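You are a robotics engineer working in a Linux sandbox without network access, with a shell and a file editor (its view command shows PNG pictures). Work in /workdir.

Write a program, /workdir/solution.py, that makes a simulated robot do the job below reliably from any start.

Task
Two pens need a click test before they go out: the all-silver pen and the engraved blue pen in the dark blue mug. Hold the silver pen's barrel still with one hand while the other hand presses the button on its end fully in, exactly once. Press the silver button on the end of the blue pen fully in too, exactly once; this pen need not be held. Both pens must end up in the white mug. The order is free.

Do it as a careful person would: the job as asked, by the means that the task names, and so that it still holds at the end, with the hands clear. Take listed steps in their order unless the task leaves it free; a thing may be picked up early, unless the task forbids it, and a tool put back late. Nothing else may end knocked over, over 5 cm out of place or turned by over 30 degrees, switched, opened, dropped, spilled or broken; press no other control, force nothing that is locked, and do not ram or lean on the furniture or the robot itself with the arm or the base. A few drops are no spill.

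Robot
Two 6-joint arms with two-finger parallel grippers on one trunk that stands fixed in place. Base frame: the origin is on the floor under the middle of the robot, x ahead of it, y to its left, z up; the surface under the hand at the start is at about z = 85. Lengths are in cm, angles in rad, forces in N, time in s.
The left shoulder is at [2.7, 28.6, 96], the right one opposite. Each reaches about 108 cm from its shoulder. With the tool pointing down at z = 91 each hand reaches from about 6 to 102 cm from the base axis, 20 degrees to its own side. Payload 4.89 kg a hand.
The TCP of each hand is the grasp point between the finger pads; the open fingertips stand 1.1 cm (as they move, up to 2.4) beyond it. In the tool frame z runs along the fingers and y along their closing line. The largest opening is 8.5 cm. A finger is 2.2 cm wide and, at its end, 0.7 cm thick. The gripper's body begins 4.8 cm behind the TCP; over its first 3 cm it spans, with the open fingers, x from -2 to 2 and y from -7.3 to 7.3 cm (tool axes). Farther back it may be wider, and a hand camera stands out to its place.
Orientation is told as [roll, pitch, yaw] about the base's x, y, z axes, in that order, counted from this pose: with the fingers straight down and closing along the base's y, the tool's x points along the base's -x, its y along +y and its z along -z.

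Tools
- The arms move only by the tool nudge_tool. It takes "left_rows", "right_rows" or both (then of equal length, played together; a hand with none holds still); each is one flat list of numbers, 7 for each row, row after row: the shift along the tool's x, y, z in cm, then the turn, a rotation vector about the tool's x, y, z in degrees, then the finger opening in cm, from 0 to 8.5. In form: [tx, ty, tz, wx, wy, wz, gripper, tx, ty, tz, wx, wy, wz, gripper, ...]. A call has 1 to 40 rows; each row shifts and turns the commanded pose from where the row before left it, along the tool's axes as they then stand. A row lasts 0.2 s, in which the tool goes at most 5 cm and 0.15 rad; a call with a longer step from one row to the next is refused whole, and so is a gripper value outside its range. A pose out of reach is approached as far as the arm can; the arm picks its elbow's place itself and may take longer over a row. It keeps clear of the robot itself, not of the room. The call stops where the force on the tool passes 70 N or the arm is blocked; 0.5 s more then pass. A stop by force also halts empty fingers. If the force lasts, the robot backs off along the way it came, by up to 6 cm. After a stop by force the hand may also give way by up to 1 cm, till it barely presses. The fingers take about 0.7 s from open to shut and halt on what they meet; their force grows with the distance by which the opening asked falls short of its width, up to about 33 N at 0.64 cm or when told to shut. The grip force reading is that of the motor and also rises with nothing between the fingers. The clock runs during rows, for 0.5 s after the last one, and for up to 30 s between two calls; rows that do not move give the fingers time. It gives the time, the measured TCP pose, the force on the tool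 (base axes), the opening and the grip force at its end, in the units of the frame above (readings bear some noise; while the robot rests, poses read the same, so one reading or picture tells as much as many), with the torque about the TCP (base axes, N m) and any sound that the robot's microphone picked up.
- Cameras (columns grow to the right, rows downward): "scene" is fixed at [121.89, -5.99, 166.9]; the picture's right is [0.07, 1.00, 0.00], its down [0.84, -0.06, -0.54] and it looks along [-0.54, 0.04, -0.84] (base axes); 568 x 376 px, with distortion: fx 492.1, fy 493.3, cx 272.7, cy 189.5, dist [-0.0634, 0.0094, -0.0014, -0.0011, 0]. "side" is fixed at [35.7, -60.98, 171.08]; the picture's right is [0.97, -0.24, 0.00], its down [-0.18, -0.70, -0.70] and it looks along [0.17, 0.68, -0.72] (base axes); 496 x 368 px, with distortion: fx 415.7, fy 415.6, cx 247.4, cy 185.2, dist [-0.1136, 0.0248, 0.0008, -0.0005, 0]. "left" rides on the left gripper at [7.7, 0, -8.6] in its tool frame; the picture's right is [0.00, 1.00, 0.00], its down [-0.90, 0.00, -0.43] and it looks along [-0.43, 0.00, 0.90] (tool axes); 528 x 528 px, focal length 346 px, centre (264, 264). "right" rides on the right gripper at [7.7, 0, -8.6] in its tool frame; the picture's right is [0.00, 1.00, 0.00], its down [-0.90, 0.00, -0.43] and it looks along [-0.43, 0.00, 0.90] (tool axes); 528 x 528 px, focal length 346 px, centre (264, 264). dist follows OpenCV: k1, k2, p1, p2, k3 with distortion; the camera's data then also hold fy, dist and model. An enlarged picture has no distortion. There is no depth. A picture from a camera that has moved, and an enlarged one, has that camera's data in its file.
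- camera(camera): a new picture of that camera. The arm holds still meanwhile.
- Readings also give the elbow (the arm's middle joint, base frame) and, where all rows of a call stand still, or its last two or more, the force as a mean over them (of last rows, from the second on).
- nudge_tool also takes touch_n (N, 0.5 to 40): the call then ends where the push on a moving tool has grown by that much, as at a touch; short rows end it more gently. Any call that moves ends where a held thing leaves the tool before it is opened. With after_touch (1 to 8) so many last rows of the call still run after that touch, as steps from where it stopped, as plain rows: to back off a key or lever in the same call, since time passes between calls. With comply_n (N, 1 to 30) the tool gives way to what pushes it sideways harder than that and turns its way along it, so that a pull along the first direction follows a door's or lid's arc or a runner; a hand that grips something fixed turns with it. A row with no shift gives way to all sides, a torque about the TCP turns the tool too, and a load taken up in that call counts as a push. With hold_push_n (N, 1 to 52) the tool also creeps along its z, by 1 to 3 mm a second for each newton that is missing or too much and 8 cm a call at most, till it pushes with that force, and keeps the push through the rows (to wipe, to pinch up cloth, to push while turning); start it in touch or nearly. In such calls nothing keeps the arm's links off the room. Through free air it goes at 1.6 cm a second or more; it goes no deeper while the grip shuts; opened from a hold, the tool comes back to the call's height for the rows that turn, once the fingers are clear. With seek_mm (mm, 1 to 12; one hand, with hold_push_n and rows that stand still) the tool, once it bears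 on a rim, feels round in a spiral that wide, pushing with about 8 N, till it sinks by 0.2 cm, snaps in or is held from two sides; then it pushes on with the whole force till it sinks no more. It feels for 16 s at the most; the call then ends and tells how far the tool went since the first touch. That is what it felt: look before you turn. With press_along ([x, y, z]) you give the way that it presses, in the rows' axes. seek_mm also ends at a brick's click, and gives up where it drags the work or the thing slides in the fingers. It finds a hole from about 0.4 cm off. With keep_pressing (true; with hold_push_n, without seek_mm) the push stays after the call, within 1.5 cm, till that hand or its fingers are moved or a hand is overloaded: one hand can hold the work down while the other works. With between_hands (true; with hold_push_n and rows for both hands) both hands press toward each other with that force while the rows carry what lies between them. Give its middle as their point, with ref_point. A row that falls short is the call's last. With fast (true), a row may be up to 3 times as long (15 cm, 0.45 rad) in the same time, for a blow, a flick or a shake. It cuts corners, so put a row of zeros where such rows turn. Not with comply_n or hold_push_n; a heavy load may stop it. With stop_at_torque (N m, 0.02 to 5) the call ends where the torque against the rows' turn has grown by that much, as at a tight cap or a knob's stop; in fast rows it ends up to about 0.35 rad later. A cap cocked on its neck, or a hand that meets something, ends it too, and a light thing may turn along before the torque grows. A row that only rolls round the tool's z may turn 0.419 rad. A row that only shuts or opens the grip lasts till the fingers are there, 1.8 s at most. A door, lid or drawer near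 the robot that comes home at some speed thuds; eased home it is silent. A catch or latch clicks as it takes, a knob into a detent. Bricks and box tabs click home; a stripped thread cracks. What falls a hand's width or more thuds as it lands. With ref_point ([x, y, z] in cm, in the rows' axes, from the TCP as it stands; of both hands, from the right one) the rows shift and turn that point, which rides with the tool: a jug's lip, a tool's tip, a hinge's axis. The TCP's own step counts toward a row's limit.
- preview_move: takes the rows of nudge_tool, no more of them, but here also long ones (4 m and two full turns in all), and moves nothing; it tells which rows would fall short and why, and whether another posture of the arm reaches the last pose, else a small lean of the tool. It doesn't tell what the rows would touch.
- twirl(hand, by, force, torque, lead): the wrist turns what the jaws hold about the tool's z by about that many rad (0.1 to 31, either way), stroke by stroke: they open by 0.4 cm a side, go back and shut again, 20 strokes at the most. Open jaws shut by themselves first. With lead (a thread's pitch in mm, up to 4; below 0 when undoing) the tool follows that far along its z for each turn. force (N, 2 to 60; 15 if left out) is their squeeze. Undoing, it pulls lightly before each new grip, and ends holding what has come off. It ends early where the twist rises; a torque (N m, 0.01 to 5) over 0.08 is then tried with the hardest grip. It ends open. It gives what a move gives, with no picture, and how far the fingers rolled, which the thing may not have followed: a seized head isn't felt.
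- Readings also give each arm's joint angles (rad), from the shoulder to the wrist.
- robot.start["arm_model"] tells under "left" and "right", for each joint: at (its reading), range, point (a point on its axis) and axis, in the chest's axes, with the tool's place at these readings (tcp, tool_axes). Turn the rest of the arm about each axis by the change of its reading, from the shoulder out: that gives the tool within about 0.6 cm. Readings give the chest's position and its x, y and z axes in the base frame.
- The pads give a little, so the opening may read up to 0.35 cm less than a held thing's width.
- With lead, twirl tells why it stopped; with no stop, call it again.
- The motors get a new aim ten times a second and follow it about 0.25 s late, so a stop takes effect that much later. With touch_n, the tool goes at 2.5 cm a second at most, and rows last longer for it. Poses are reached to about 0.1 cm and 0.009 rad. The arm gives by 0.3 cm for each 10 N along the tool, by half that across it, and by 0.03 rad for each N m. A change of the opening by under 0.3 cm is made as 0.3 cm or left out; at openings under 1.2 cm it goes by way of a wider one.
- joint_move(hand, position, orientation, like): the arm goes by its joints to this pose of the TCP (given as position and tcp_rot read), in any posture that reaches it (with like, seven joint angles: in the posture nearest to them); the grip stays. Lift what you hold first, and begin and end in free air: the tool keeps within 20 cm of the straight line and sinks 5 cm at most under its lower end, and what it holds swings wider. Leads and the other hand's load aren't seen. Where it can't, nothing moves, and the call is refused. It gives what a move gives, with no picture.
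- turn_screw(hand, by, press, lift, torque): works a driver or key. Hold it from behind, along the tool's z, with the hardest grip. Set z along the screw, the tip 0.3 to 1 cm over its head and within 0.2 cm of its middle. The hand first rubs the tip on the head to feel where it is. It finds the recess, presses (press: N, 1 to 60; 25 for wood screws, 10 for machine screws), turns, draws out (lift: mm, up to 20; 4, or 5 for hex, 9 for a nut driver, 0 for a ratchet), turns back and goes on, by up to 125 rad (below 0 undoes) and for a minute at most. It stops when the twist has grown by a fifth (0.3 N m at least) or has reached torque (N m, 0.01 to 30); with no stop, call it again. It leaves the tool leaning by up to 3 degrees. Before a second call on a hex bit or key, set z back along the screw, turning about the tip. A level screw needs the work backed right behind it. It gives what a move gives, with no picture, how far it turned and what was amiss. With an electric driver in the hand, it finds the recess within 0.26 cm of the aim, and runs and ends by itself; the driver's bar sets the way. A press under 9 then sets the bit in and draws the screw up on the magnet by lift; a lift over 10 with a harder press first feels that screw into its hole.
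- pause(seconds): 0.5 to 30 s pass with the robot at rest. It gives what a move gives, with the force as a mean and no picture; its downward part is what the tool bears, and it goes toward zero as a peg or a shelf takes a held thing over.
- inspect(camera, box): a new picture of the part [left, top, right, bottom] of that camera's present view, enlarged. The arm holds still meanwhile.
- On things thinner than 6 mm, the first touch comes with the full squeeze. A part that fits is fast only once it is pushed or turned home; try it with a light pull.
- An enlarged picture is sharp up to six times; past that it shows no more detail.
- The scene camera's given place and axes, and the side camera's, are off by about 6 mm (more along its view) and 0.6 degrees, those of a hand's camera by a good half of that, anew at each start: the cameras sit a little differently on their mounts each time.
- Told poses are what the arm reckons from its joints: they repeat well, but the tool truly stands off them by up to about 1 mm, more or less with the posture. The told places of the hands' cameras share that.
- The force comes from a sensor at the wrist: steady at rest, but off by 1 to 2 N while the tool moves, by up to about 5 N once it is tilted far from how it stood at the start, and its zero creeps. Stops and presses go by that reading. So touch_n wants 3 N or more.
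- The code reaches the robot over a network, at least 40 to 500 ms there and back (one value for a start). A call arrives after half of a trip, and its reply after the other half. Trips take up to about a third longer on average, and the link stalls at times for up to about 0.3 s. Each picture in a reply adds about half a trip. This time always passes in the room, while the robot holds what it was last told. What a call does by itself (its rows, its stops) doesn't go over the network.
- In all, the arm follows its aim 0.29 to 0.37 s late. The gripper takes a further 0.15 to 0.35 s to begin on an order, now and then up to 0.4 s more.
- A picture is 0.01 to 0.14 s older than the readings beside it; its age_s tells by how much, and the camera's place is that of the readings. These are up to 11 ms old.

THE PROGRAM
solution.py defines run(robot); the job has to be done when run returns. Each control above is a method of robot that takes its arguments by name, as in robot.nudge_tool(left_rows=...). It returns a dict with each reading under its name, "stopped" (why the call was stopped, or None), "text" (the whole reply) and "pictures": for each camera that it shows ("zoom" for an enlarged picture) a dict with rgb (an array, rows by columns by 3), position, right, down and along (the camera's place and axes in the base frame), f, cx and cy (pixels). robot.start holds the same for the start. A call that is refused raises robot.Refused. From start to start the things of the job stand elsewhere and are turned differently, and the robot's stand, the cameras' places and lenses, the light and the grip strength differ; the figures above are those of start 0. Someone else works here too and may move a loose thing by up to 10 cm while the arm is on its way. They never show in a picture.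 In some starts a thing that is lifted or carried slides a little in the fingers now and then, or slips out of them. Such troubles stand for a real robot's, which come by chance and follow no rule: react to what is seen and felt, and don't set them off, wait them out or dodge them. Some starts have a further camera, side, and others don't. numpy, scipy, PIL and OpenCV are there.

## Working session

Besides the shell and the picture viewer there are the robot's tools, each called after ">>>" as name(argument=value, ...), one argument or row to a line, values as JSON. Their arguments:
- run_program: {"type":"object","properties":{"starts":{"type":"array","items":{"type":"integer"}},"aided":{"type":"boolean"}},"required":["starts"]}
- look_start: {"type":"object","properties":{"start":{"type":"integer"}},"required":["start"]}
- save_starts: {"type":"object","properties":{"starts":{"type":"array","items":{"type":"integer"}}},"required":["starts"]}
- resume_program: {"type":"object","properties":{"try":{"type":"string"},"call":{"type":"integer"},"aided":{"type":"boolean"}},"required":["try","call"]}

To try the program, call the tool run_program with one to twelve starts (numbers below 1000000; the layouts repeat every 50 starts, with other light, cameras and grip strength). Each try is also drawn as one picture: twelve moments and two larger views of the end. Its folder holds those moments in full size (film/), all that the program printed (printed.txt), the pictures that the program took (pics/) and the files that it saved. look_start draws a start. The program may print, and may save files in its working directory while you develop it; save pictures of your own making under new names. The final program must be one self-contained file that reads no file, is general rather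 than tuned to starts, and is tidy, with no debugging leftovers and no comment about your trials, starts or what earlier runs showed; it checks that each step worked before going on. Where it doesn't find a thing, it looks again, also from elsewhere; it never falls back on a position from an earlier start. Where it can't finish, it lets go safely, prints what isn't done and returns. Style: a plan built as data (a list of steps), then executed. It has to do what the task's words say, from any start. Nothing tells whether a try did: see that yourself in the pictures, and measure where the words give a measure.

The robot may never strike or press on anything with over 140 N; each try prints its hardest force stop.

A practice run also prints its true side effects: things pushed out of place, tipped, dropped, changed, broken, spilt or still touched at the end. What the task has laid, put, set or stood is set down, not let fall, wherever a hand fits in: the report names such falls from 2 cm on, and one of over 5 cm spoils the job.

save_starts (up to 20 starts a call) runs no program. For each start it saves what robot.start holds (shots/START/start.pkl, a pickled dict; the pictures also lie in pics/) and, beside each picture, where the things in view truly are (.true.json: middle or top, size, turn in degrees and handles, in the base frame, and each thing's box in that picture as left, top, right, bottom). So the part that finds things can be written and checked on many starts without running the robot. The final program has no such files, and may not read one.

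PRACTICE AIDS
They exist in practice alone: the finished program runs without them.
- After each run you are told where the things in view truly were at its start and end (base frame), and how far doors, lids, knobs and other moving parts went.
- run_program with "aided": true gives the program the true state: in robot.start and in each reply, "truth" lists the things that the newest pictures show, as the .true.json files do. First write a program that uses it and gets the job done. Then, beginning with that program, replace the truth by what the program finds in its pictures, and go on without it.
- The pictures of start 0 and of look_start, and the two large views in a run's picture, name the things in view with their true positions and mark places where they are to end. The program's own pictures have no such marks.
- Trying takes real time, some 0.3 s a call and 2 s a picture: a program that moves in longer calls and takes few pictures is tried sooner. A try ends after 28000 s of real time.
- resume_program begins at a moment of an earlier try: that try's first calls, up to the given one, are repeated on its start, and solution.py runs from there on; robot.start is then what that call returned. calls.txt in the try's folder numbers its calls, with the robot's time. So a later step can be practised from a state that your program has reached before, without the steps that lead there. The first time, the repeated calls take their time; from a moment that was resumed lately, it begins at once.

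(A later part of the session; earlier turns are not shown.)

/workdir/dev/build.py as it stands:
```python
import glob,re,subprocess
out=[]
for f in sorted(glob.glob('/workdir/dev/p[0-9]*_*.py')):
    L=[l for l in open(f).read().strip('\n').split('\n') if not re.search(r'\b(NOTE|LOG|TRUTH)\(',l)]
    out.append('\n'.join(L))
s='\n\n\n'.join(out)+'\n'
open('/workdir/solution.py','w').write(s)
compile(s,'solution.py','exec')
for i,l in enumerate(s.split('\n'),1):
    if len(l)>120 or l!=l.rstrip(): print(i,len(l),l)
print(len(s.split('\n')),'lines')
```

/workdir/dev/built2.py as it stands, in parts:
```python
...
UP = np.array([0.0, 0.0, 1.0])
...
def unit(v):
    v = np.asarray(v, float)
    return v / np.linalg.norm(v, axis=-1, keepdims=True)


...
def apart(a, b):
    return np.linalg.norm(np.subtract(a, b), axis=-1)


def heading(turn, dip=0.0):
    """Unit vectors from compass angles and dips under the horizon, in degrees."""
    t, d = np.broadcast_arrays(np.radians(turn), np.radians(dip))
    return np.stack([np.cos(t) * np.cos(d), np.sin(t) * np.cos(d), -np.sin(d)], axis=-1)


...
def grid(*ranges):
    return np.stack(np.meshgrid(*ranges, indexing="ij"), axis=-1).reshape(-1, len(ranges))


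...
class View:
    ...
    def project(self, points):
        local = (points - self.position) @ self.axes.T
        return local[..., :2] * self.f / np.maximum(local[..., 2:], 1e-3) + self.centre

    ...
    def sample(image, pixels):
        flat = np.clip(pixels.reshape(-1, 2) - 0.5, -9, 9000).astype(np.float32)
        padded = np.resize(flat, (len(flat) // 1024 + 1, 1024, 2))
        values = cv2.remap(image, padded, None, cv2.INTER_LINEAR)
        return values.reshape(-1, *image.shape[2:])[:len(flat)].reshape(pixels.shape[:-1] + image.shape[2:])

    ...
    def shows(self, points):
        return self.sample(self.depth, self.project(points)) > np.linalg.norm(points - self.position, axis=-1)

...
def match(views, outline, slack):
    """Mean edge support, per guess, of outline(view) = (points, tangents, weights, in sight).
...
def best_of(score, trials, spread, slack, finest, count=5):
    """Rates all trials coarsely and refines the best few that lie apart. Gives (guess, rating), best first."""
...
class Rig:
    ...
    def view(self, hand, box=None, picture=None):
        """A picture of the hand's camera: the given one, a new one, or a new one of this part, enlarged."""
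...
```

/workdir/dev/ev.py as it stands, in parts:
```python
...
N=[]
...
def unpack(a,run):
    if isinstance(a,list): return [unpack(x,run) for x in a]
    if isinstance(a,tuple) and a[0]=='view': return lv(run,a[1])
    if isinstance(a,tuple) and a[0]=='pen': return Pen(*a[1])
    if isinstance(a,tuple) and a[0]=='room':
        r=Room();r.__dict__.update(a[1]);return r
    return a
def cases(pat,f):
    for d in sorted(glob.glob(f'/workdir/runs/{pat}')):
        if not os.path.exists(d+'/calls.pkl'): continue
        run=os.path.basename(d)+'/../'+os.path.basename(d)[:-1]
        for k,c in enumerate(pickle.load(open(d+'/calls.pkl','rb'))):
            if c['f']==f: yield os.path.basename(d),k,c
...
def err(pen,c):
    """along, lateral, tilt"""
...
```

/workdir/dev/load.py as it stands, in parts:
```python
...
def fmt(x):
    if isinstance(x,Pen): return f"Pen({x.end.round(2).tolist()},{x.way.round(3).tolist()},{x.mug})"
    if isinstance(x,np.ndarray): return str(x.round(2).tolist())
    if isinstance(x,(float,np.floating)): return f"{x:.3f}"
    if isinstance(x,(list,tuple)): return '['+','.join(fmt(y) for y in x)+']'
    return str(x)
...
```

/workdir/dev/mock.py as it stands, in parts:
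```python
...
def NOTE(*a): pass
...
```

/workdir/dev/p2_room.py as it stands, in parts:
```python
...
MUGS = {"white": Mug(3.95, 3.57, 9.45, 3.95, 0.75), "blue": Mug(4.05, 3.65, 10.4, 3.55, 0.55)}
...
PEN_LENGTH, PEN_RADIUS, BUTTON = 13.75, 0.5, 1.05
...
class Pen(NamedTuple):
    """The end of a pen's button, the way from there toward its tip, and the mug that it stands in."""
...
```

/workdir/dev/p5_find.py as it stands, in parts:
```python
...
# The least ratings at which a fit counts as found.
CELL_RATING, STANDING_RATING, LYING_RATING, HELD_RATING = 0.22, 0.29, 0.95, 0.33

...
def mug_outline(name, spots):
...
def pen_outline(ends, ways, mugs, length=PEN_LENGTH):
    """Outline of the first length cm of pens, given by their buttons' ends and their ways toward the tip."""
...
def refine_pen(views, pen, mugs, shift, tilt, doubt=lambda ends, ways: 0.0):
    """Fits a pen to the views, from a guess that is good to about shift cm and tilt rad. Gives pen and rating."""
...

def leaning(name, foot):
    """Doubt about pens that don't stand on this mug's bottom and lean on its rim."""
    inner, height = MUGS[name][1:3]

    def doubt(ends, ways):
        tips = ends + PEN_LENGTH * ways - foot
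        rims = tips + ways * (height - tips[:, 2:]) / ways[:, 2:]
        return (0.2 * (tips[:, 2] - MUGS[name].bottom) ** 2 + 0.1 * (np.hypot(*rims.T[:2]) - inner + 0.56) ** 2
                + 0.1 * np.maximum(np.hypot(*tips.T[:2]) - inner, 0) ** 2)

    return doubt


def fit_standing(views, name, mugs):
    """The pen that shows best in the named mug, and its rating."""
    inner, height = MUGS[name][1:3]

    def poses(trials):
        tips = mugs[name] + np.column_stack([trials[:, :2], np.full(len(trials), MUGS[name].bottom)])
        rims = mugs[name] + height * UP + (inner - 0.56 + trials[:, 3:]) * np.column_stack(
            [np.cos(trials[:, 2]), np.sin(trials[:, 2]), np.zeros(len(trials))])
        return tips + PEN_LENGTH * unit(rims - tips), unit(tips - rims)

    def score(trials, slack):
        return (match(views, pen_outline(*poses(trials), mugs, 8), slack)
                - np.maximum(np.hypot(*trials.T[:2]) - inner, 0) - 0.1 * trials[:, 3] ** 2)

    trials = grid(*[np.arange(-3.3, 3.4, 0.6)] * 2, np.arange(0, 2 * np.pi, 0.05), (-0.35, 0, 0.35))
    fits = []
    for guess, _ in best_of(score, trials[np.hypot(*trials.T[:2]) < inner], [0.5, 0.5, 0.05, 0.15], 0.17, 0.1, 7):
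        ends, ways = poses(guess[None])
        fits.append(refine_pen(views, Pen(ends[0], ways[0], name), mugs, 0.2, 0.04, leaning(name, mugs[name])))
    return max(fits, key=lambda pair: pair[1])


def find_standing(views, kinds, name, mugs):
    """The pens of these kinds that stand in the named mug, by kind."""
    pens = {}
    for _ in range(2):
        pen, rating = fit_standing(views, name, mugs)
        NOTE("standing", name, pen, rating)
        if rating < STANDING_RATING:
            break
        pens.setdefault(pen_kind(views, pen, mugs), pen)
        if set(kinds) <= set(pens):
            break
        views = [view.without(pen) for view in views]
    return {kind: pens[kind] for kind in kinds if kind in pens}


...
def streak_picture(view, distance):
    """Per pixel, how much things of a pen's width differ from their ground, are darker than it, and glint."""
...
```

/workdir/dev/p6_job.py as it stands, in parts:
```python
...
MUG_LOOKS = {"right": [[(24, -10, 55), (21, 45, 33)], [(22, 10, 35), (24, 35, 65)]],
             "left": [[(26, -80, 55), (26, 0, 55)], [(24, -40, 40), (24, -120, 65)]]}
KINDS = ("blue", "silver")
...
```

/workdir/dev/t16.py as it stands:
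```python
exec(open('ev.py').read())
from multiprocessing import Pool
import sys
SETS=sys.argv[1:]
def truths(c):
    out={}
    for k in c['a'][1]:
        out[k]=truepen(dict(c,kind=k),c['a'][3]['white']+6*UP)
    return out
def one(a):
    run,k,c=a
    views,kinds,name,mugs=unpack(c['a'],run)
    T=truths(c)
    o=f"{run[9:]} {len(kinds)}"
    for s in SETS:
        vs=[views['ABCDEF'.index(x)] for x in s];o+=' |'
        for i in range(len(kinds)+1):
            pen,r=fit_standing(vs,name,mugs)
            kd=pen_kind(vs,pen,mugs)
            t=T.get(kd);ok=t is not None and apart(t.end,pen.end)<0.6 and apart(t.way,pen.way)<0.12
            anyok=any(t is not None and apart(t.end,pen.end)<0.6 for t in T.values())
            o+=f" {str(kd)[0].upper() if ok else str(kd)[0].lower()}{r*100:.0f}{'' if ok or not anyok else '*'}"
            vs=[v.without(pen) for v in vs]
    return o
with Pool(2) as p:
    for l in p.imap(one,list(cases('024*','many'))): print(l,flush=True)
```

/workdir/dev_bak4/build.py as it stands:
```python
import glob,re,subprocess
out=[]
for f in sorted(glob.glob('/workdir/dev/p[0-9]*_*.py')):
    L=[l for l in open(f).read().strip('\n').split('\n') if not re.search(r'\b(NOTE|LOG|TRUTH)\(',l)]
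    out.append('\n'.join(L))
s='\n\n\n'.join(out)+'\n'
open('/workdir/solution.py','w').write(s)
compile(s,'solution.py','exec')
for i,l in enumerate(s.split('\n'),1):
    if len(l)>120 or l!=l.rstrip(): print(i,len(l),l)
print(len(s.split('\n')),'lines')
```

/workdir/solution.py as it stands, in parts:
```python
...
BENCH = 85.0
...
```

```bash
cd /workdir/dev; python - <<'E'
p='p5_find.py'; s=open(p).read()
old=s[s.index("def leaning(name, foot):"):s.index("def find_standing(")]
print(old)
new='''def fit_standing(views, name, mugs):
    """The pen that shows best in the named mug, and its rating.

    It has to stand on the bottom and lean on the rim, and its chrome button has to glint in each view."""
    foot, (_, inner, height, _, bottom) = mugs[name], MUGS[name]
    glints = [streak_picture(view, apart(view.position, foot + height * UP))[..., 2].copy() for view in views]

    def poses(trials):
        tips = foot + np.column_stack([trials[:, :2], np.full(len(trials), bottom)])
        rims = foot + height * UP + (inner - 0.56 + trials[:, 3:]) * heading(np.degrees(trials[:, 2]))
        return tips + PEN_LENGTH * unit(rims - tips), unit(tips - rims)

    def doubt(ends, ways):
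        tips = ends + PEN_LENGTH * ways - foot
        rims = tips + ways * (height - tips[:, 2:]) / ways[:, 2:]
        button = ends[:, None] + np.linspace(0.2, 1.4, 5)[:, None] * ways[:, None]
        shown = np.hstack([view.shows(button) for view in views])
        dull = 0.35 - np.hstack([view.sample(glint, view.project(button)) for view, glint in zip(views, glints)])
        return (0.2 * (tips[:, 2] - bottom) ** 2 + 0.1 * (np.hypot(*rims.T[:2]) - inner + 0.56) ** 2
                + 0.1 * np.maximum(np.hypot(*tips.T[:2]) - inner, 0) ** 2
                + ((np.maximum(dull, 0) * shown).sum(1) + 0.03) / (shown.sum(1) + 0.1))

    def score(trials, slack):
        return (match(views, pen_outline(*poses(trials), mugs, 8), slack) - doubt(*poses(trials))
                - np.maximum(np.hypot(*trials.T[:2]) - inner, 0))

    trials = grid(*[np.arange(-3.3, 3.4, 0.6)] * 2, np.arange(0, 2 * np.pi, 0.05), (-0.35, 0, 0.35))
    fits = []
    for guess, _ in best_of(score, trials[np.hypot(*trials.T[:2]) < inner], [0.5, 0.5, 0.05, 0.15], 0.17, 0.1, 7):
        ends, ways = poses(guess[None])
        fits.append(refine_pen(views, Pen(ends[0], ways[0], name), mugs, 0.2, 0.04, doubt))
    return max(fits, key=lambda pair: pair[1])


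'''
s=s.replace(old,new); open(p,'w').write(s)
E
time python t16.py DE AC BE
```

```text
def leaning(name, foot):
    """Doubt about pens that don't stand on this mug's bottom and lean on its rim."""
    inner, height = MUGS[name][1:3]

    def doubt(ends, ways):
        tips = ends + PEN_LENGTH * ways - foot
        rims = tips + ways * (height - tips[:, 2:]) / ways[:, 2:]
        return (0.2 * (tips[:, 2] - MUGS[name].bottom) ** 2 + 0.1 * (np.hypot(*rims.T[:2]) - inner + 0.56) ** 2
                + 0.1 * np.maximum(np.hypot(*tips.T[:2]) - inner, 0) ** 2)

    return doubt


def fit_standing(views, name, mugs):
    """The pen that shows best in the named mug, and its rating."""
    inner, height = MUGS[name][1:3]

    def poses(trials):
        tips = mugs[name] + np.column_stack([trials[:, :2], np.full(len(trials), MUGS[name].bottom)])
        rims = mugs[name] + height * UP + (inner - 0.56 + trials[:, 3:]) * np.column_stack(
            [np.cos(trials[:, 2]), np.sin(trials[:, 2]), np.zeros(len(trials))])
        return tips + PEN_LENGTH * unit(rims - tips), unit(tips - rims)

    def score(trials, slack):
        return (match(views, pen_outline(*poses(trials), mugs, 8), slack)
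                - np.maximum(np.hypot(*trials.T[:2]) - inner, 0) - 0.1 * trials[:, 3] ** 2)

    trials = grid(*[np.arange(-3.3, 3.4, 0.6)] * 2, np.arange(0, 2 * np.pi, 0.05), (-0.35, 0, 0.35))
    fits = []
    for guess, _ in best_of(score, trials[np.hypot(*trials.T[:2]) < inner], [0.5, 0.5, 0.05, 0.15], 0.17, 0.1, 7):
        ends, ways = poses(guess[None])
        fits.append(refine_pen(views, Pen(ends[0], ways[0], name), mugs, 0.2, 0.04, leaning(name, mugs[name])))
    return max(fits, key=lambda pair: pair[1])



3024 1 | B37 n17 | B43 s20 | B51 n19*
3024 2 | S32 B36 s23 | S37 B40 s22 | S32 B36 s16
3075 1 | B49 s16 | B36 s33 | B45 s15
3126 1 | B46 s19 | B40 s12 | B41 s4
3126 2 | B41 s38* s21 | S43 B37 s32 | B37 s40* s18
3177 2 | B50 S38 s28 | B35 S32 s13 | B50 S31 s28
3228 1 | B40 s12 | B35 s11 | B43 s15
3228 2 | B40 S46 s12 | B37 s31 s32* | B43 s47* s13
3330 1 | B46 s16 | B36 s14* | B47 s14
3330 2 | B50 S30 s24 | S41 B40 s20 | B46 S39 s24
3381 2 | S37 B28 s32 | S35 B41 s20 | S40 B35 n15
3432 1 | B38 s10 | B46 s16 | B41 s5
3483 1 | B41 s14 | B36 s15 | B47 s11
3483 2 | S41 B40 s14 | B34 S29 s11 | S38 B41 n16*
3585 1 | B36 n14 | B34 s27 | B40 s17
3585 2 | B42 s20 S28 | S40 B35 s30 | B42 S29 s24
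real	3m19.647s
user	6m13.566s
sys	0m1.641s
```

```bash
cd /workdir/dev; time python t16.py DC EF BC BDE
```

```text
3024 1 | B32 n20 | B48 s19 | B49 n22 | B35 s11
3024 2 | s27* b28 s26 | B30 s31* n20* | S34 B33 n13 | s26* s29* s21*
3075 1 | B43 s10 | B44 s17 | B39 s12 | B48 s11
3126 1 | B48 s21 | B37 s5 | B41 s5 | B38 s6
3126 2 | B40 S31 s29 | B39 S38 s10 | S32 B38 n16 | B35 s35* s13
3177 2 | B39 S37 s13 | B44 S37 s22 | B42 s27* n21 | B47 S29 s16
3228 1 | B36 s18 | B36 n14 | B39 n17 | B39 n12
3228 2 | B38 S34 s16 | B34 S37 n15 | B38 S30 s12 | B40 S44 s14
3330 1 | B37 s31 | B41 s14 | B39 n19 | B32 s15
3330 2 | B37 S36 n21 | B42 S33 n22 | S36 B32 n22 | B35 S28 s16
3381 2 | S35 s30 B25 | B33 s31* S18 | S31 B26 n17 | s25* s28* S15
3432 1 | B38 n17 | B40 s10 | B39 s13 | B38 s5
3483 1 | B37 s24 | B39 s13 | B44 s18 | B39 s9
3483 2 | S30 B37 s24 | S44 B39 s19 | s31* b21 s20 | S36 B35 s12
3585 1 | B28 s22 | B35 s20* | B38 n11 | B37 n11
3585 2 | s28* S27 s23 | B38 S35 s21 | B40 S30 n17 | B38 s27 S24
real	4m51.525s
user	9m11.232s
sys	0m2.359s
```

```bash
cd /workdir/dev; cat > t21.py <<'E'
import re,glob,numpy as np,ast
for f in sorted(glob.glob('/workdir/runs/024*/log.txt')):
    rows=[];v=None;new=False
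    for l in open(f):
        m=re.match(r'\s+VIEW (\d+) (\w+) (\[.*?\]) (\[.*?\])',l)
        if m: v=(int(m[1]),m[2],np.array(ast.literal_eval(m[4])));new=True
        m=re.match(r'mug white (\[.*?\]) (\S+)',l)
        if m and new and v[1]=='left': rows.append((np.array(ast.literal_eval(m[1])),float(m[2]),v));new=False
    c=np.median([r[0] for r in rows if r[1]>.3],0)
    print(f.split('/')[3][9:],' '.join(f"[{np.degrees(np.arctan2(r[2][2][1],r[2][2][0])):.0f},{-np.degrees(np.arcsin(r[2][2][2])):.0f}]{r[1]*100:.0f}/{np.linalg.norm(r[0]-c):.1f}" for r in rows if -r[2][2][2]<.5 or r[1]<.33 or np.linalg.norm(r[0]-c)>.5))
E
python t21.py
```

```text
3024 [-70,25]38/0.3 [-20,28]47/0.2 [-77,90]29/0.6 [-70,25]38/0.2 [-10,28]42/0.1
3075 [-70,25]35/0.4 [-10,28]36/0.0 [-109,29]46/0.0 [-46,55]20/4.9 [-45,90]19/2.0
3126 [-70,25]49/0.0 [-70,25]39/0.4 [-30,38]30/0.4
3177 [-45,90]21/0.5 [-79,45]32/0.2 [-45,90]33/0.5 [-70,25]29/0.4 [-10,28]34/0.4
3228 [-70,25]40/0.1 [-10,28]39/0.1 [-70,25]33/0.5 [-10,28]39/0.0
3279 [-45,90]25/0.3 [-41,90]24/0.3 [0,76]18/7.4 [2,76]14/37.2
3330 [-70,25]48/0.1 [-10,28]44/0.1 [-70,25]40/0.1 [-10,28]39/0.1
3381 [-54,90]17/0.5 [0,74]15/54.1 [-54,90]32/0.1 [-70,25]33/0.4 [-20,28]30/0.4
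3432 [-69,25]43/0.1 [-43,76]29/0.8 [-70,25]34/0.4
3483 [-70,25]48/0.0 [-20,28]36/0.5 [-70,25]44/0.0 [-20,28]27/0.5
3534 [-45,90]23/1.4 [-45,90]26/1.2
3585 [-70,25]41/0.1 [-10,28]36/0.0 [-45,90]31/0.0 [-70,25]36/0.0 [-10,28]36/0.0
```

```bash
cd /workdir/dev; python - <<'E'
p='p6_job.py'; s=open(p).read()
old='"left": [[(26, -80, 55), (26, 0, 55)], [(24, -40, 40), (24, -120, 65)]]}'
new='"left": [[(26, 0, 55), (24, -70, 27)], [(26, -20, 45), (24, -120, 32)]]}'
assert old in s
open(p,'w').write(s.replace(old,new))
E
cat > t22.py <<'E'
exec(open('ev.py').read())
from multiprocessing import Pool
def one(a):
    run,k,c=a
    if c['a'][2]!='blue': return None
    views,kinds,name,mugs=unpack(c['a'],run)
    N.clear();pens=find_standing(views,['blue','x'],name,mugs)
    p=pens.get('blue')
    return f"{run} {k} {fmt([n[-1] for n in N if n[0]=='standing'])} {fmt(err(p,dict(c,kind='blue')))}"
with Pool(2) as p:
    for l in p.imap(one,list(cases('024*','find_standing'))+list(cases('019*','find_standing'))+list(cases('022*','find_standing'))):
        if l: print(l)
E
time python t22.py
```

```text
024_start3024 0 [0.420,0.118] [0.06, 0.08, 1.3]
024_start3024 1 [0.473,0.136] [0.07, 0.1, 0.95]
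024_start3075 0 [0.446,0.133] [0.14, 0.24, 2.52]
024_start3075 1 [0.474,0.143] [0.04, 0.14, 0.74]
024_start3126 0 [0.451,0.121] [-0.05, 0.2, 2.06]
024_start3126 1 [0.401,0.119] [-0.04, 0.19, 2.65]
024_start3177 0 [0.428,0.132] [0.11, 0.2, 1.47]
024_start3177 1 [0.400,0.121] [0.04, 0.22, 1.41]
024_start3228 0 [0.406,0.163] [-0.09, 0.18, 0.96]
024_start3228 1 [0.439,0.127] [-0.07, 0.06, 0.53]
024_start3279 0 [0.407,0.129] [-0.0, 0.19, 0.37]
024_start3279 1 [0.430,0.163] [-0.01, 0.13, 1.54]
024_start3330 0 [0.483,0.117] [0.13, 0.23, 1.53]
024_start3330 1 [0.495,0.116] [0.11, 0.21, 1.18]
024_start3381 0 [0.393,0.158] [0.03, 0.07, 1.22]
024_start3381 1 [0.430,0.139] [0.18, 0.18, 0.2]
024_start3432 0 [0.429,0.121] [0.02, 0.14, 1.21]
024_start3432 1 [0.429,0.127] [0.01, 0.21, 1.09]
024_start3483 0 [0.436,0.136] [-0.05, 0.21, 1.02]
024_start3483 1 [0.416,0.133] [-0.01, 0.2, 0.79]
024_start3534 0 [0.496,0.148] [-0.01, 0.11, 1.52]
024_start3534 1 [0.537,0.141] [-0.08, 0.13, 0.75]
024_start3585 0 [0.486,0.134] [0.07, 0.22, 1.03]
024_start3585 1 [0.485,0.135] [0.09, 0.21, 1.25]
019_start0 0 [0.406,0.112] [-0.08, 0.09, 1.01]
019_start0 1 [0.423,0.118] [-0.21, 0.09, 0.83]
019_start35 0 [0.423,0.141] [0.01, 0.04, 0.74]
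019_start35 1 [0.451,0.127] [0.01, 0.05, 0.58]
019_start35 3 [0.043] None
019_start35 4 [0.044] None
019_start35 17 [0.069] None
019_start35 18 [0.070] None
019_start35 31 [0.133] None
019_start35 32 [0.037] None
019_start35 45 [0.066] None
019_start35 46 [0.061] None
019_start35 59 [0.050] None
019_start35 60 [0.042] None
019_start36 0 [0.428,0.134] [-0.06, 0.04, 1.61]
019_start36 1 [0.451,0.123] [-0.03, 0.06, 1.12]
019_start37 0 [0.400,0.126] [0.16, 0.11, 1.28]
019_start37 1 [0.465,0.129] [0.17, 0.11, 1.42]
019_start37 2 [0.428,0.116] [0.03, 0.12, 0.57]
019_start38 0 [0.409,0.131] [-0.07, 0.13, 1.32]
019_start38 1 [0.451,0.154] [-0.12, 0.08, 0.99]
019_start39 0 [0.406,0.126] [-0.13, 0.28, 1.93]
019_start39 1 [0.430,0.181] [-0.09, 0.1, 0.42]
022_start12 0 [0.441,0.115] [0.15, 0.25, 1.26]
022_start12 1 [0.470,0.137] [0.06, 0.23, 0.95]
022_start13 0 [0.430,0.132] [-0.07, 0.08, 0.77]
022_start13 1 [0.445,0.138] [-0.09, 0.14, 1.24]
022_start14 0 [0.259] None
022_start14 1 [0.397,0.220] [0.09, 0.14, 2.01]
022_start14 2 [0.448,0.157] [-0.03, 0.14, 0.85]
022_start15 0 [0.418,0.154] [0.0, 0.06, 1.87]
022_start15 1 [0.464,0.152] [-0.1, 0.23, 0.92]
022_start16 0 [0.357,0.147] [-0.05, 0.12, 1.41]
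022_start16 1 [0.382,0.132] [-0.0, 0.12, 0.58]
022_start19 0 [0.453,0.123] [0.01, 0.08, 1.15]
022_start19 1 [0.439,0.114] [0.02, 0.07, 0.8]
022_start2 0 [0.467,0.121] [0.01, 0.05, 0.91]
022_start2 1 [0.473,0.129] [0.04, 0.16, 0.3]
022_start20 0 [0.368,0.149] [-0.04, 0.04, 1.1]
022_start20 1 [0.427,0.133] [-0.01, 0.05, 0.84]
022_start3 0 [0.442,0.139] [-0.13, 0.32, 0.82]
022_start3 1 [0.458,0.147] [-0.14, 0.26, 0.98]
022_start3 5 [0.043] None
022_start3 6 [0.051] None
022_start3 19 [0.157] None
022_start3 20 [0.038] None
022_start3 33 [0.111] None
022_start3 34 [0.058] None
022_start3 47 [0.077] None
022_start3 48 [0.031] None
022_start3 61 [0.155] None
022_start3 62 [0.054] None
022_start35 0 [0.467,0.101] [-0.0, 0.04, 0.82]
022_start35 1 [0.479,0.124] [0.06, 0.17, 0.95]
real	4m12.023s
user	8m11.751s
sys	0m3.470s
```

```bash
cd /workdir/dev; sed -i 's/= 0.22, 0.29, 0.95, 0.33/= 0.22, 0.28, 0.95, 0.33/' p5_find.py; grep -n "CELL_RATING, " p5_find.py; grep -n "leaning" p*.py; python build.py; cp ../solution.py built3.py; python - <<'E'
import ast,re
s=open('/workdir/solution.py').read()
t=ast.parse(s)
names=set()
for n in ast.walk(t):
    if isinstance(n,(ast.FunctionDef,ast.ClassDef)): names.add(n.name)
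for n in t.body:
    if isinstance(n,ast.Assign):
        for x in ast.walk(n.targets[0]):
            if isinstance(x,ast.Name): names.add(x.id)
    if isinstance(n,(ast.Import,ast.ImportFrom)):
        for a in n.names: names.add(a.asname or a.name)
print('unused top-level',[n for n in names if len(re.findall(r'\b'+n+r'\b',s))<2])
for f in ast.walk(t):
    if isinstance(f,ast.FunctionDef):
        st={x.id for x in ast.walk(f) if isinstance(x,ast.Name) and isinstance(x.ctx,ast.Store)}|{a.arg for a in f.args.args}
        ld={x.id for x in ast.walk(f) if isinstance(x,ast.Name) and isinstance(x.ctx,ast.Load)}
        u=st-ld-{'_','self'}
        if u: print(f.name,u)
E
```

```text
34:CELL_RATING, STANDING_RATING, LYING_RATING, HELD_RATING = 0.22, 0.28, 0.95, 0.33
1565 lines
unused top-level []
refine_mug {'rating'}
confirm {'better'}
```

```bash
cd /workdir/dev; sed -n '/^def refine_mug/,/^def past_mugs/p' p5_find.py; sed -n '/def confirm/,/def held_views/p' p6_job.py
```

```text
def refine_mug(views, name, foot):
    spots = foot[:2] + grid(*[np.arange(-0.9, 1, 0.1)] * 2)
    spot, rating = best_of(lambda trials, slack: match(views, mug_outline(name, trials), slack),
                           spots, [0.06, 0.06], 0.07, 0.05, 3)[0]
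    NOTE("refined mug", spot - foot[:2], rating)
    return np.array([*spot, BENCH])


def past_mugs(points, eye, mugs):
    def confirm(self, kind, pen):
        """Checks from close by that a pen is still where it was found."""
        view = self.rig.close_up("right", pen.at(2 if pen.mug else 6), 4 if pen.mug else 9)
        if pen.mug:
            better, rating = refine_pen([view], pen, self.room.mugs, 0.15, 0.01,
                                        lambda ends, ways: 0.3 * ((ends - pen.end) ** 2).sum(1))
            NOTE("confirm", better, rating)
            pen = pen if rating > 0.22 else None
        else:
            pen = find_lying(view, kind, self.room, pen.at(7), 2)
        if pen is None:
            raise Trouble(f"the {kind} pen has left its place")
        return pen

    def held_views(self, pen):
```

```bash
cd /workdir/dev; python - <<'E'
p='p5_find.py'; s=open(p).read()
old=s[s.index("    spot, rating = best_of(lambda trials, slack: match(views, mug_outline(name, trials), slack),\n                           spots, [0.06"):s.index("    return np.array([*spot, BENCH])\n\n\ndef past_mugs")]
new='''    spot, _ = best_of(lambda trials, slack: match(views, mug_outline(name, trials), slack),
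                      spots, [0.06, 0.06], 0.07, 0.05, 3)[0]
'''
open(p,'w').write(s.replace(old,new))
p='p6_job.py'; s=open(p).read()
old=s[s.index("            better, rating = refine_pen("):s.index("            pen = pen if rating > 0.22")]
new='''            _, rating = refine_pen([view], pen, self.room.mugs, 0.15, 0.01,
                                   lambda ends, ways: 0.3 * ((ends - pen.end) ** 2).sum(1))
            NOTE("confirm", rating)
'''
open(p,'w').write(s.replace(old,new))
E
python build.py; cp ../solution.py built3.py; grep -h "^confirm" ../runs/02[0-4]*/log.txt | awk '{print $NF}' | sort -n | head -12 | tr '\n' ' '
```

```text
1565 lines
0.015 0.064 0.356 0.376 0.387 0.398 0.402 0.402 0.403 0.409 0.409 0.413 
```

>>> run_program(
  starts=[4036,4087,4138,4189,4200,4251,4302,4353,4404,4455,4506,4557],
)

```text
start 4036: the program ran to its end; ended at 419 s after 160 calls; force stops 0; side effects: none; picture: runs/025_start4036/film.png
truly, at the start (base frame, cm): blank ballpoint pen middle [78.7, -18.1, 85.7], turned 90.0 degrees; mug middle [45.2, -9.9, 89.7], turned 57.0 degrees; pen button middle [92.1, -3.4, 97.0], slid to -0.0 (shut 0.0, open 0.5); engraved ballpoint pen middle [90.1, -0.7, 91.1], turned 31.0 degrees; narrow hinged door middle [57.9, -54.9, 132.1], turned to 125.0 degrees (shut 0.0, open 127.0)
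truly, at the end (base frame, cm): blank ballpoint pen middle [43.6, -11.8, 91.1], turned -167.0 degrees; pen button middle [40.1, -9.7, 96.7], slid to -0.0 (shut 0.0, open 0.5); mug middle [45.2, -9.9, 89.7], turned 57.0 degrees; pen button middle [46.8, -7.8, 96.6], slid to -0.0 (shut 0.0, open 0.5); engraved ballpoint pen middle [44.1, -10.8, 91.1], turned 94.0 degrees; narrow hinged door middle [57.9, -54.9, 132.1], turned to 125.0 degrees (shut 0.0, open 127.0)
truly, parts that move: pen button slides from 0 (shut) to 5 (open) mm: -0 at the start, -0 to 5 on the way, -0 at the end; narrow hinged door turns from 0 (shut) to 127 (open) degrees: 125 at the start, 125 to 125 on the way, 125 at the end; side hatch slides from 0 (shut) to 289 (open) mm: 289 at the start, 289 to 289 on the way, 289 at the end; start button slides from 0 (shut) to 5 (open) mm: -0 at the start, -0 to -0 on the way, -0 at the end
Both pens stand in the white mug; 2 clicks were heard.

start 4087: the program ran to its end; ended at 392 s after 155 calls; force stops 0; side effects: none; picture: runs/025_start4087/film.png
truly, at the start (base frame, cm): blank ballpoint pen middle [88.7, -13.2, 85.7], turned 90.0 degrees; mug middle [61.4, -23.2, 89.7], turned -93.0 degrees; engraved ballpoint pen middle [100.1, 4.3, 91.1], turned 31.0 degrees; narrow hinged door middle [67.9, -49.9, 132.1], turned to 125.0 degrees (shut 0.0, open 127.0)
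truly, at the end (base frame, cm): blank ballpoint pen middle [62.4, -19.6, 91.4], turned -133.0 degrees; pen button middle [65.1, -20.7, 97.6], slid to -0.0 (shut 0.0, open 0.5); mug middle [61.4, -23.2, 89.7], turned -93.0 degrees; pen button middle [65.9, -20.7, 96.6], slid to -0.0 (shut 0.0, open 0.5); engraved ballpoint pen middle [62.1, -21.9, 91.0], turned 105.0 degrees; narrow hinged door middle [67.9, -49.9, 132.1], turned to 125.0 degrees (shut 0.0, open 127.0)
truly, parts that move: narrow hinged door turns from 0 (shut) to 127 (open) degrees: 125 at the start, 125 to 125 on the way, 125 at the end; side hatch slides from 0 (shut) to 289 (open) mm: 289 at the start, 289 to 289 on the way, 289 at the end; pen button slides from 0 (shut) to 5 (open) mm: -0 at the start, -0 to 5 on the way, -0 at the end; start button slides from 0 (shut) to 5 (open) mm: -0 at the start, -0 to -0 on the way, -0 at the end
Both pens stand in the white mug; 2 clicks were heard.

start 4138: the program ran to its end; ended at 396 s after 156 calls; force stops 0; side effects: none; picture: runs/025_start4138/film.png
truly, at the start (base frame, cm): blank ballpoint pen middle [78.7, -18.2, 85.7], turned 90.0 degrees; pen button middle [71.8, -18.1, 85.5], slid to -0.0 (shut 0.0, open 0.5); mug middle [42.3, -22.1, 89.7], turned -65.0 degrees; pen button middle [92.1, -3.5, 97.0], slid to -0.0 (shut 0.0, open 0.5); engraved ballpoint pen middle [90.1, -0.7, 91.1], turned 31.0 degrees; narrow hinged door middle [57.9, -54.9, 132.1], turned to 125.0 degrees (shut 0.0, open 127.0); blank ballpoint pen middle [64.9, 30.4, 86.2], turned 90.0 degrees
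truly, at the end (base frame, cm): blank ballpoint pen middle [40.6, -19.8, 91.2], turned 68.0 degrees; pen button middle [42.1, -16.1, 96.8], slid to -0.0 (shut 0.0, open 0.5); mug middle [42.3, -22.1, 89.7], turned -65.0 degrees; pen button middle [43.0, -16.4, 96.6], slid to -0.0 (shut 0.0, open 0.5); engraved ballpoint pen middle [41.8, -20.1, 90.9], turned 175.0 degrees; narrow hinged door middle [57.9, -54.9, 132.1], turned to 125.0 degrees (shut 0.0, open 127.0)
truly, parts that move: pen button slides from 0 (shut) to 5 (open) mm: -0 at the start, -0 to 5 on the way, -0 at the end; narrow hinged door turns from 0 (shut) to 127 (open) degrees: 125 at the start, 125 to 125 on the way, 125 at the end; side hatch slides from 0 (shut) to 289 (open) mm: 289 at the start, 289 to 289 on the way, 289 at the end
Both pens stand in the white mug; 2 clicks were heard.

start 4189: the program ran to its end; ended at 405 s after 155 calls; force stops 0; side effects: none; picture: runs/025_start4189/film.png
truly, at the start (base frame, cm): blank ballpoint pen middle [88.7, -18.1, 85.7], turned 90.0 degrees; mug middle [47.5, -30.5, 89.7], turned -47.0 degrees; engraved ballpoint pen middle [100.1, -0.7, 91.1], turned 31.0 degrees; narrow hinged door middle [67.9, -54.9, 132.1], turned to 125.0 degrees (shut 0.0, open 127.0)
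truly, at the end (base frame, cm): blank ballpoint pen middle [48.2, -29.5, 91.4], turned 59.0 degrees; pen button middle [49.4, -26.2, 97.3], slid to -0.0 (shut 0.0, open 0.5); mug middle [47.5, -30.5, 89.7], turned -47.0 degrees; pen button middle [48.9, -25.6, 96.6], slid to -0.0 (shut 0.0, open 0.5); engraved ballpoint pen middle [46.4, -28.6, 90.9], turned 156.0 degrees; narrow hinged door middle [67.9, -54.9, 132.1], turned to 125.0 degrees (shut 0.0, open 127.0)
truly, parts that move: narrow hinged door turns from 0 (shut) to 127 (open) degrees: 125 at the start, 125 to 125 on the way, 125 at the end; side hatch slides from 0 (shut) to 289 (open) mm: 289 at the start, 289 to 289 on the way, 289 at the end; pen button slides from 0 (shut) to 5 (open) mm: -0 at the start, -0 to 5 on the way, -0 at the end; start button slides from 0 (shut) to 5 (open) mm: -0 at the start, -0 to -0 on the way, -0 at the end
Both pens stand in the white mug; 2 clicks were heard.

start 4200: the program ran to its end; ended at 398 s after 153 calls; force stops 0; side effects: none; picture: runs/025_start4200/film.png
truly, at the start (base frame, cm): blank ballpoint pen middle [83.7, -13.1, 85.7], turned 90.0 degrees; pen button middle [76.8, -13.1, 85.5], slid to -0.0 (shut 0.0, open 0.5); mug middle [42.2, 0.7, 89.7], turned -175.0 degrees; engraved ballpoint pen middle [95.1, 4.3, 91.1], turned 31.0 degrees; narrow hinged door middle [62.9, -49.9, 132.1], turned to 125.0 degrees (shut 0.0, open 127.0)
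truly, at the end (base frame, cm): blank ballpoint pen middle [43.8, 1.6, 91.1], turned 104.0 degrees; pen button middle [46.6, 4.3, 96.7], slid to -0.0 (shut 0.0, open 0.5); mug middle [42.2, 0.7, 89.7], turned -175.0 degrees; pen button middle [47.3, 3.6, 96.6], slid to -0.0 (shut 0.0, open 0.5); engraved ballpoint pen middle [44.8, 0.6, 91.0], turned 147.0 degrees; narrow hinged door middle [62.9, -49.9, 132.1], turned to 125.0 degrees (shut 0.0, open 127.0)
truly, parts that move: pen button slides from 0 (shut) to 5 (open) mm: -0 at the start, -0 to 5 on the way, -0 at the end; narrow hinged door turns from 0 (shut) to 127 (open) degrees: 125 at the start, 125 to 125 on the way, 125 at the end; side hatch slides from 0 (shut) to 289 (open) mm: 289 at the start, 289 to 289 on the way, 289 at the end; start button slides from 0 (shut) to 5 (open) mm: -0 at the start, -0 to -0 on the way, -0 at the end
Both pens stand in the white mug; 2 clicks were heard.

start 4251: the program ran to its end; ended at 512 s after 186 calls; force stops 0; side effects: none; picture: runs/025_start4251/film.png
truly, at the start (base frame, cm): blank ballpoint pen middle [73.7, -8.2, 85.7], turned 90.0 degrees; pen button middle [66.8, -8.1, 85.5], slid to -0.0 (shut 0.0, open 0.5); mug middle [31.5, 4.7, 89.7], turned 124.0 degrees; pen button middle [87.1, 6.5, 97.0], slid to -0.0 (shut 0.0, open 0.5); engraved ballpoint pen middle [85.1, 9.3, 91.1], turned 31.0 degrees; narrow hinged door middle [52.9, -44.9, 132.1], turned to 125.0 degrees (shut 0.0, open 127.0); side hatch middle [84.9, 24.3, 133.6], slid to 28.9 (shut 0.0, open 28.9)
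truly, at the end (base frame, cm): blank ballpoint pen middle [32.8, 3.1, 91.1], turned -21.0 degrees; pen button middle [36.7, 4.2, 96.6], slid to -0.0 (shut 0.0, open 0.5); mug middle [31.5, 4.7, 89.7], turned 124.0 degrees; pen button middle [32.9, 7.7, 97.5], slid to -0.0 (shut 0.0, open 0.5); engraved ballpoint pen middle [33.0, 4.3, 91.5], turned 109.0 degrees; narrow hinged door middle [52.9, -44.9, 132.1], turned to 125.0 degrees (shut 0.0, open 127.0)
truly, parts that move: pen button slides from 0 (shut) to 5 (open) mm: -0 at the start, -0 to 5 on the way, -0 at the end; narrow hinged door turns from 0 (shut) to 127 (open) degrees: 125 at the start, 125 to 125 on the way, 125 at the end; side hatch slides from 0 (shut) to 289 (open) mm: 289 at the start, 289 to 289 on the way, 289 at the end; start button slides from 0 (shut) to 5 (open) mm: -0 at the start, -0 to -0 on the way, -0 at the end
Could not put the silver pen in the white mug this time: no clear pose for the right arm
Both pens stand in the white mug; 2 clicks were heard.

start 4302: the program ran to its end; ended at 389 s after 155 calls; force stops 0; side effects: none; picture: runs/025_start4302/film.png
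truly, at the start (base frame, cm): blank ballpoint pen middle [83.7, -13.1, 85.7], turned 90.0 degrees; pen button middle [76.8, -13.1, 85.5], slid to -0.0 (shut 0.0, open 0.5); mug middle [42.6, -28.2, 89.7], turned -16.0 degrees; engraved ballpoint pen middle [95.1, 4.3, 91.1], turned 31.0 degrees; narrow hinged door middle [62.9, -49.9, 132.1], turned to 125.0 degrees (shut 0.0, open 127.0)
truly, at the end (base frame, cm): blank ballpoint pen middle [41.9, -26.1, 91.6], turned 41.0 degrees; pen button middle [40.9, -23.4, 97.9], slid to -0.0 (shut 0.0, open 0.5); mug middle [42.6, -28.2, 89.7], turned -16.0 degrees; pen button middle [40.2, -23.4, 96.6], slid to -0.0 (shut 0.0, open 0.5); engraved ballpoint pen middle [40.3, -27.3, 90.9], turned -12.0 degrees; narrow hinged door middle [62.9, -49.9, 132.1], turned to 125.0 degrees (shut 0.0, open 127.0)
truly, parts that move: pen button slides from 0 (shut) to 5 (open) mm: -0 at the start, -0 to 5 on the way, -0 at the end; narrow hinged door turns from 0 (shut) to 127 (open) degrees: 125 at the start, 125 to 125 on the way, 125 at the end; side hatch slides from 0 (shut) to 289 (open) mm: 289 at the start, 289 to 289 on the way, 289 at the end; start button slides from 0 (shut) to 5 (open) mm: -0 at the start, -0 to -0 on the way, -0 at the end
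Both pens stand in the white mug; 2 clicks were heard.

start 4353: the program ran to its end; ended at 453 s after 156 calls; force stops 0; side effects: none; picture: runs/025_start4353/film.png
truly, at the start (base frame, cm): blank ballpoint pen middle [88.7, -23.1, 85.7], turned 90.0 degrees; mug middle [63.0, -13.1, 89.7], turned -72.0 degrees; engraved ballpoint pen middle [100.1, -5.7, 91.1], turned 31.0 degrees; narrow hinged door middle [67.9, -59.9, 132.1], turned to 125.0 degrees (shut 0.0, open 127.0)
truly, at the end (base frame, cm): blank ballpoint pen middle [62.1, -12.1, 91.1], turned -124.0 degrees; pen button middle [64.1, -15.5, 96.7], slid to -0.0 (shut 0.0, open 0.5); mug middle [63.0, -13.1, 89.7], turned -71.0 degrees; pen button middle [65.8, -8.6, 96.6], slid to -0.0 (shut 0.0, open 0.5); engraved ballpoint pen middle [63.0, -11.6, 91.1], turned 31.0 degrees
truly, parts that move: narrow hinged door turns from 0 (shut) to 127 (open) degrees: 125 at the start, 125 to 125 on the way, 125 at the end; side hatch slides from 0 (shut) to 289 (open) mm: 289 at the start, 289 to 289 on the way, 289 at the end; pen button slides from 0 (shut) to 5 (open) mm: -0 at the start, -0 to 5 on the way, -0 at the end; start button slides from 0 (shut) to 5 (open) mm: -0 at the start, -0 to -0 on the way, -0 at the end; pen case lid turns from 0 (shut) to 100 (open) degrees: -0 at the start, -0 to -0 on the way, -0 at the end
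Both pens stand in the white mug; 2 clicks were heard.

start 4404: the program ran to its end; ended at 391 s after 154 calls; force stops 0; side effects: none; picture: runs/025_start4404/film.png
truly, at the start (base frame, cm): blank ballpoint pen middle [83.7, -18.2, 85.7], turned 90.0 degrees; mug middle [55.1, -24.6, 89.7], turned -109.0 degrees; pen button middle [97.1, -3.5, 97.0], slid to -0.0 (shut 0.0, open 0.5); engraved ballpoint pen middle [95.1, -0.7, 91.1], turned 31.0 degrees; narrow hinged door middle [62.9, -54.9, 132.1], turned to 125.0 degrees (shut 0.0, open 127.0); blank ballpoint pen middle [69.9, 30.4, 86.2], turned 90.0 degrees
truly, at the end (base frame, cm): blank ballpoint pen middle [56.6, -23.3, 91.1], turned -14.0 degrees; pen button middle [59.5, -20.7, 96.8], slid to -0.0 (shut 0.0, open 0.5); mug middle [55.1, -24.6, 89.7], turned -109.0 degrees; pen button middle [58.8, -19.8, 96.6], slid to -0.0 (shut 0.0, open 0.5); engraved ballpoint pen middle [55.6, -22.3, 91.1], turned 44.0 degrees; narrow hinged door middle [62.9, -54.9, 132.1], turned to 125.0 degrees (shut 0.0, open 127.0)
truly, parts that move: pen button slides from 0 (shut) to 5 (open) mm: -0 at the start, -0 to 5 on the way, -0 at the end; narrow hinged door turns from 0 (shut) to 127 (open) degrees: 125 at the start, 125 to 125 on the way, 125 at the end; side hatch slides from 0 (shut) to 289 (open) mm: 289 at the start, 289 to 289 on the way, 289 at the end; start button slides from 0 (shut) to 5 (open) mm: -0 at the start, -0 to -0 on the way, -0 at the end
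Both pens stand in the white mug; 2 clicks were heard.

start 4455: the program ran to its end; ended at 414 s after 157 calls; force stops 0; side effects: none; picture: runs/025_start4455/film.png
truly, at the start (base frame, cm): blank ballpoint pen middle [83.7, -18.2, 85.7], turned 90.0 degrees; pen button middle [76.8, -18.1, 85.5], slid to -0.0 (shut 0.0, open 0.5); mug middle [55.5, -8.1, 89.7], turned 87.0 degrees; pen button middle [97.1, -3.5, 97.0], slid to -0.0 (shut 0.0, open 0.5); engraved ballpoint pen middle [95.1, -0.7, 91.1], turned 31.0 degrees; narrow hinged door middle [62.9, -54.9, 132.1], turned to 125.0 degrees (shut 0.0, open 127.0)
truly, at the end (base frame, cm): blank ballpoint pen middle [55.3, -9.1, 91.1], turned 109.0 degrees; pen button middle [58.2, -6.5, 96.8], slid to -0.0 (shut 0.0, open 0.5); mug middle [55.5, -8.1, 89.7], turned 87.0 degrees; pen button middle [59.0, -7.4, 96.6], slid to -0.0 (shut 0.0, open 0.5); engraved ballpoint pen middle [56.3, -10.2, 91.0], turned 124.0 degrees; narrow hinged door middle [62.9, -54.9, 132.1], turned to 125.0 degrees (shut 0.0, open 127.0)
truly, parts that move: pen button slides from 0 (shut) to 5 (open) mm: -0 at the start, -0 to 5 on the way, -0 at the end; narrow hinged door turns from 0 (shut) to 127 (open) degrees: 125 at the start, 125 to 125 on the way, 125 at the end; side hatch slides from 0 (shut) to 289 (open) mm: 289 at the start, 289 to 289 on the way, 289 at the end; start button slides from 0 (shut) to 5 (open) mm: -0 at the start, -0 to -0 on the way, -0 at the end; reset button slides from 0 (shut) to 5 (open) mm: -0 at the start, -0 to -0 on the way, -0 at the end
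Both pens stand in the white mug; 2 clicks were heard.

start 4506: the program ran to its end; ended at 389 s after 153 calls; force stops 0; side effects: none; picture: runs/025_start4506/film.png
truly, at the start (base frame, cm): blank ballpoint pen middle [88.7, -18.2, 85.7], turned 90.0 degrees; mug middle [47.4, -17.2, 89.7], turned 15.0 degrees; pen button middle [102.1, -3.5, 97.0], slid to -0.0 (shut 0.0, open 0.5); engraved ballpoint pen middle [100.1, -0.7, 91.1], turned 31.0 degrees; narrow hinged door middle [67.9, -54.9, 132.1], turned to 125.0 degrees (shut 0.0, open 127.0)
truly, at the end (base frame, cm): blank ballpoint pen middle [46.8, -17.8, 91.2], turned 37.0 degrees; pen button middle [48.5, -14.2, 96.8], slid to -0.0 (shut 0.0, open 0.5); mug middle [47.4, -17.2, 89.7], turned 15.0 degrees; pen button middle [47.6, -13.6, 96.6], slid to -0.0 (shut 0.0, open 0.5); engraved ballpoint pen middle [45.6, -17.1, 91.1], turned 119.0 degrees; narrow hinged door middle [67.9, -54.9, 132.1], turned to 125.0 degrees (shut 0.0, open 127.0)
truly, parts that move: pen button slides from 0 (shut) to 5 (open) mm: -0 at the start, -0 to 5 on the way, -0 at the end; narrow hinged door turns from 0 (shut) to 127 (open) degrees: 125 at the start, 125 to 125 on the way, 125 at the end; side hatch slides from 0 (shut) to 289 (open) mm: 289 at the start, 289 to 289 on the way, 289 at the end; start button slides from 0 (shut) to 5 (open) mm: -0 at the start, -0 to -0 on the way, -0 at the end
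Both pens stand in the white mug; 2 clicks were heard.

start 4557: the program ran to its end; ended at 419 s after 157 calls; force stops 0; side effects: none; picture: runs/025_start4557/film.png
truly, at the start (base frame, cm): blank ballpoint pen middle [88.7, -18.1, 85.7], turned 90.0 degrees; mug middle [51.0, -36.8, 89.7], turned -23.0 degrees; engraved ballpoint pen middle [100.1, -0.7, 91.1], turned 31.0 degrees; narrow hinged door middle [67.9, -54.9, 132.1], turned to 125.0 degrees (shut 0.0, open 127.0)
truly, at the end (base frame, cm): blank ballpoint pen middle [50.1, -34.6, 91.6], turned 64.0 degrees; pen button middle [52.7, -33.3, 97.9], slid to -0.0 (shut 0.0, open 0.5); mug middle [51.0, -36.8, 89.7], turned -23.0 degrees; pen button middle [53.2, -33.8, 96.6], slid to -0.0 (shut 0.0, open 0.5); engraved ballpoint pen middle [50.1, -36.4, 91.1], turned 80.0 degrees; narrow hinged door middle [67.9, -54.9, 132.1], turned to 125.0 degrees (shut 0.0, open 127.0)
truly, parts that move: narrow hinged door turns from 0 (shut) to 127 (open) degrees: 125 at the start, 125 to 125 on the way, 125 at the end; side hatch slides from 0 (shut) to 289 (open) mm: 289 at the start, 289 to 289 on the way, 289 at the end; pen button slides from 0 (shut) to 5 (open) mm: -0 at the start, -0 to 5 on the way, -0 at the end; start button slides from 0 (shut) to 5 (open) mm: -0 at the start, -0 to -0 on the way, -0 at the end
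Both pens stand in the white mug; 2 clicks were heard.
```

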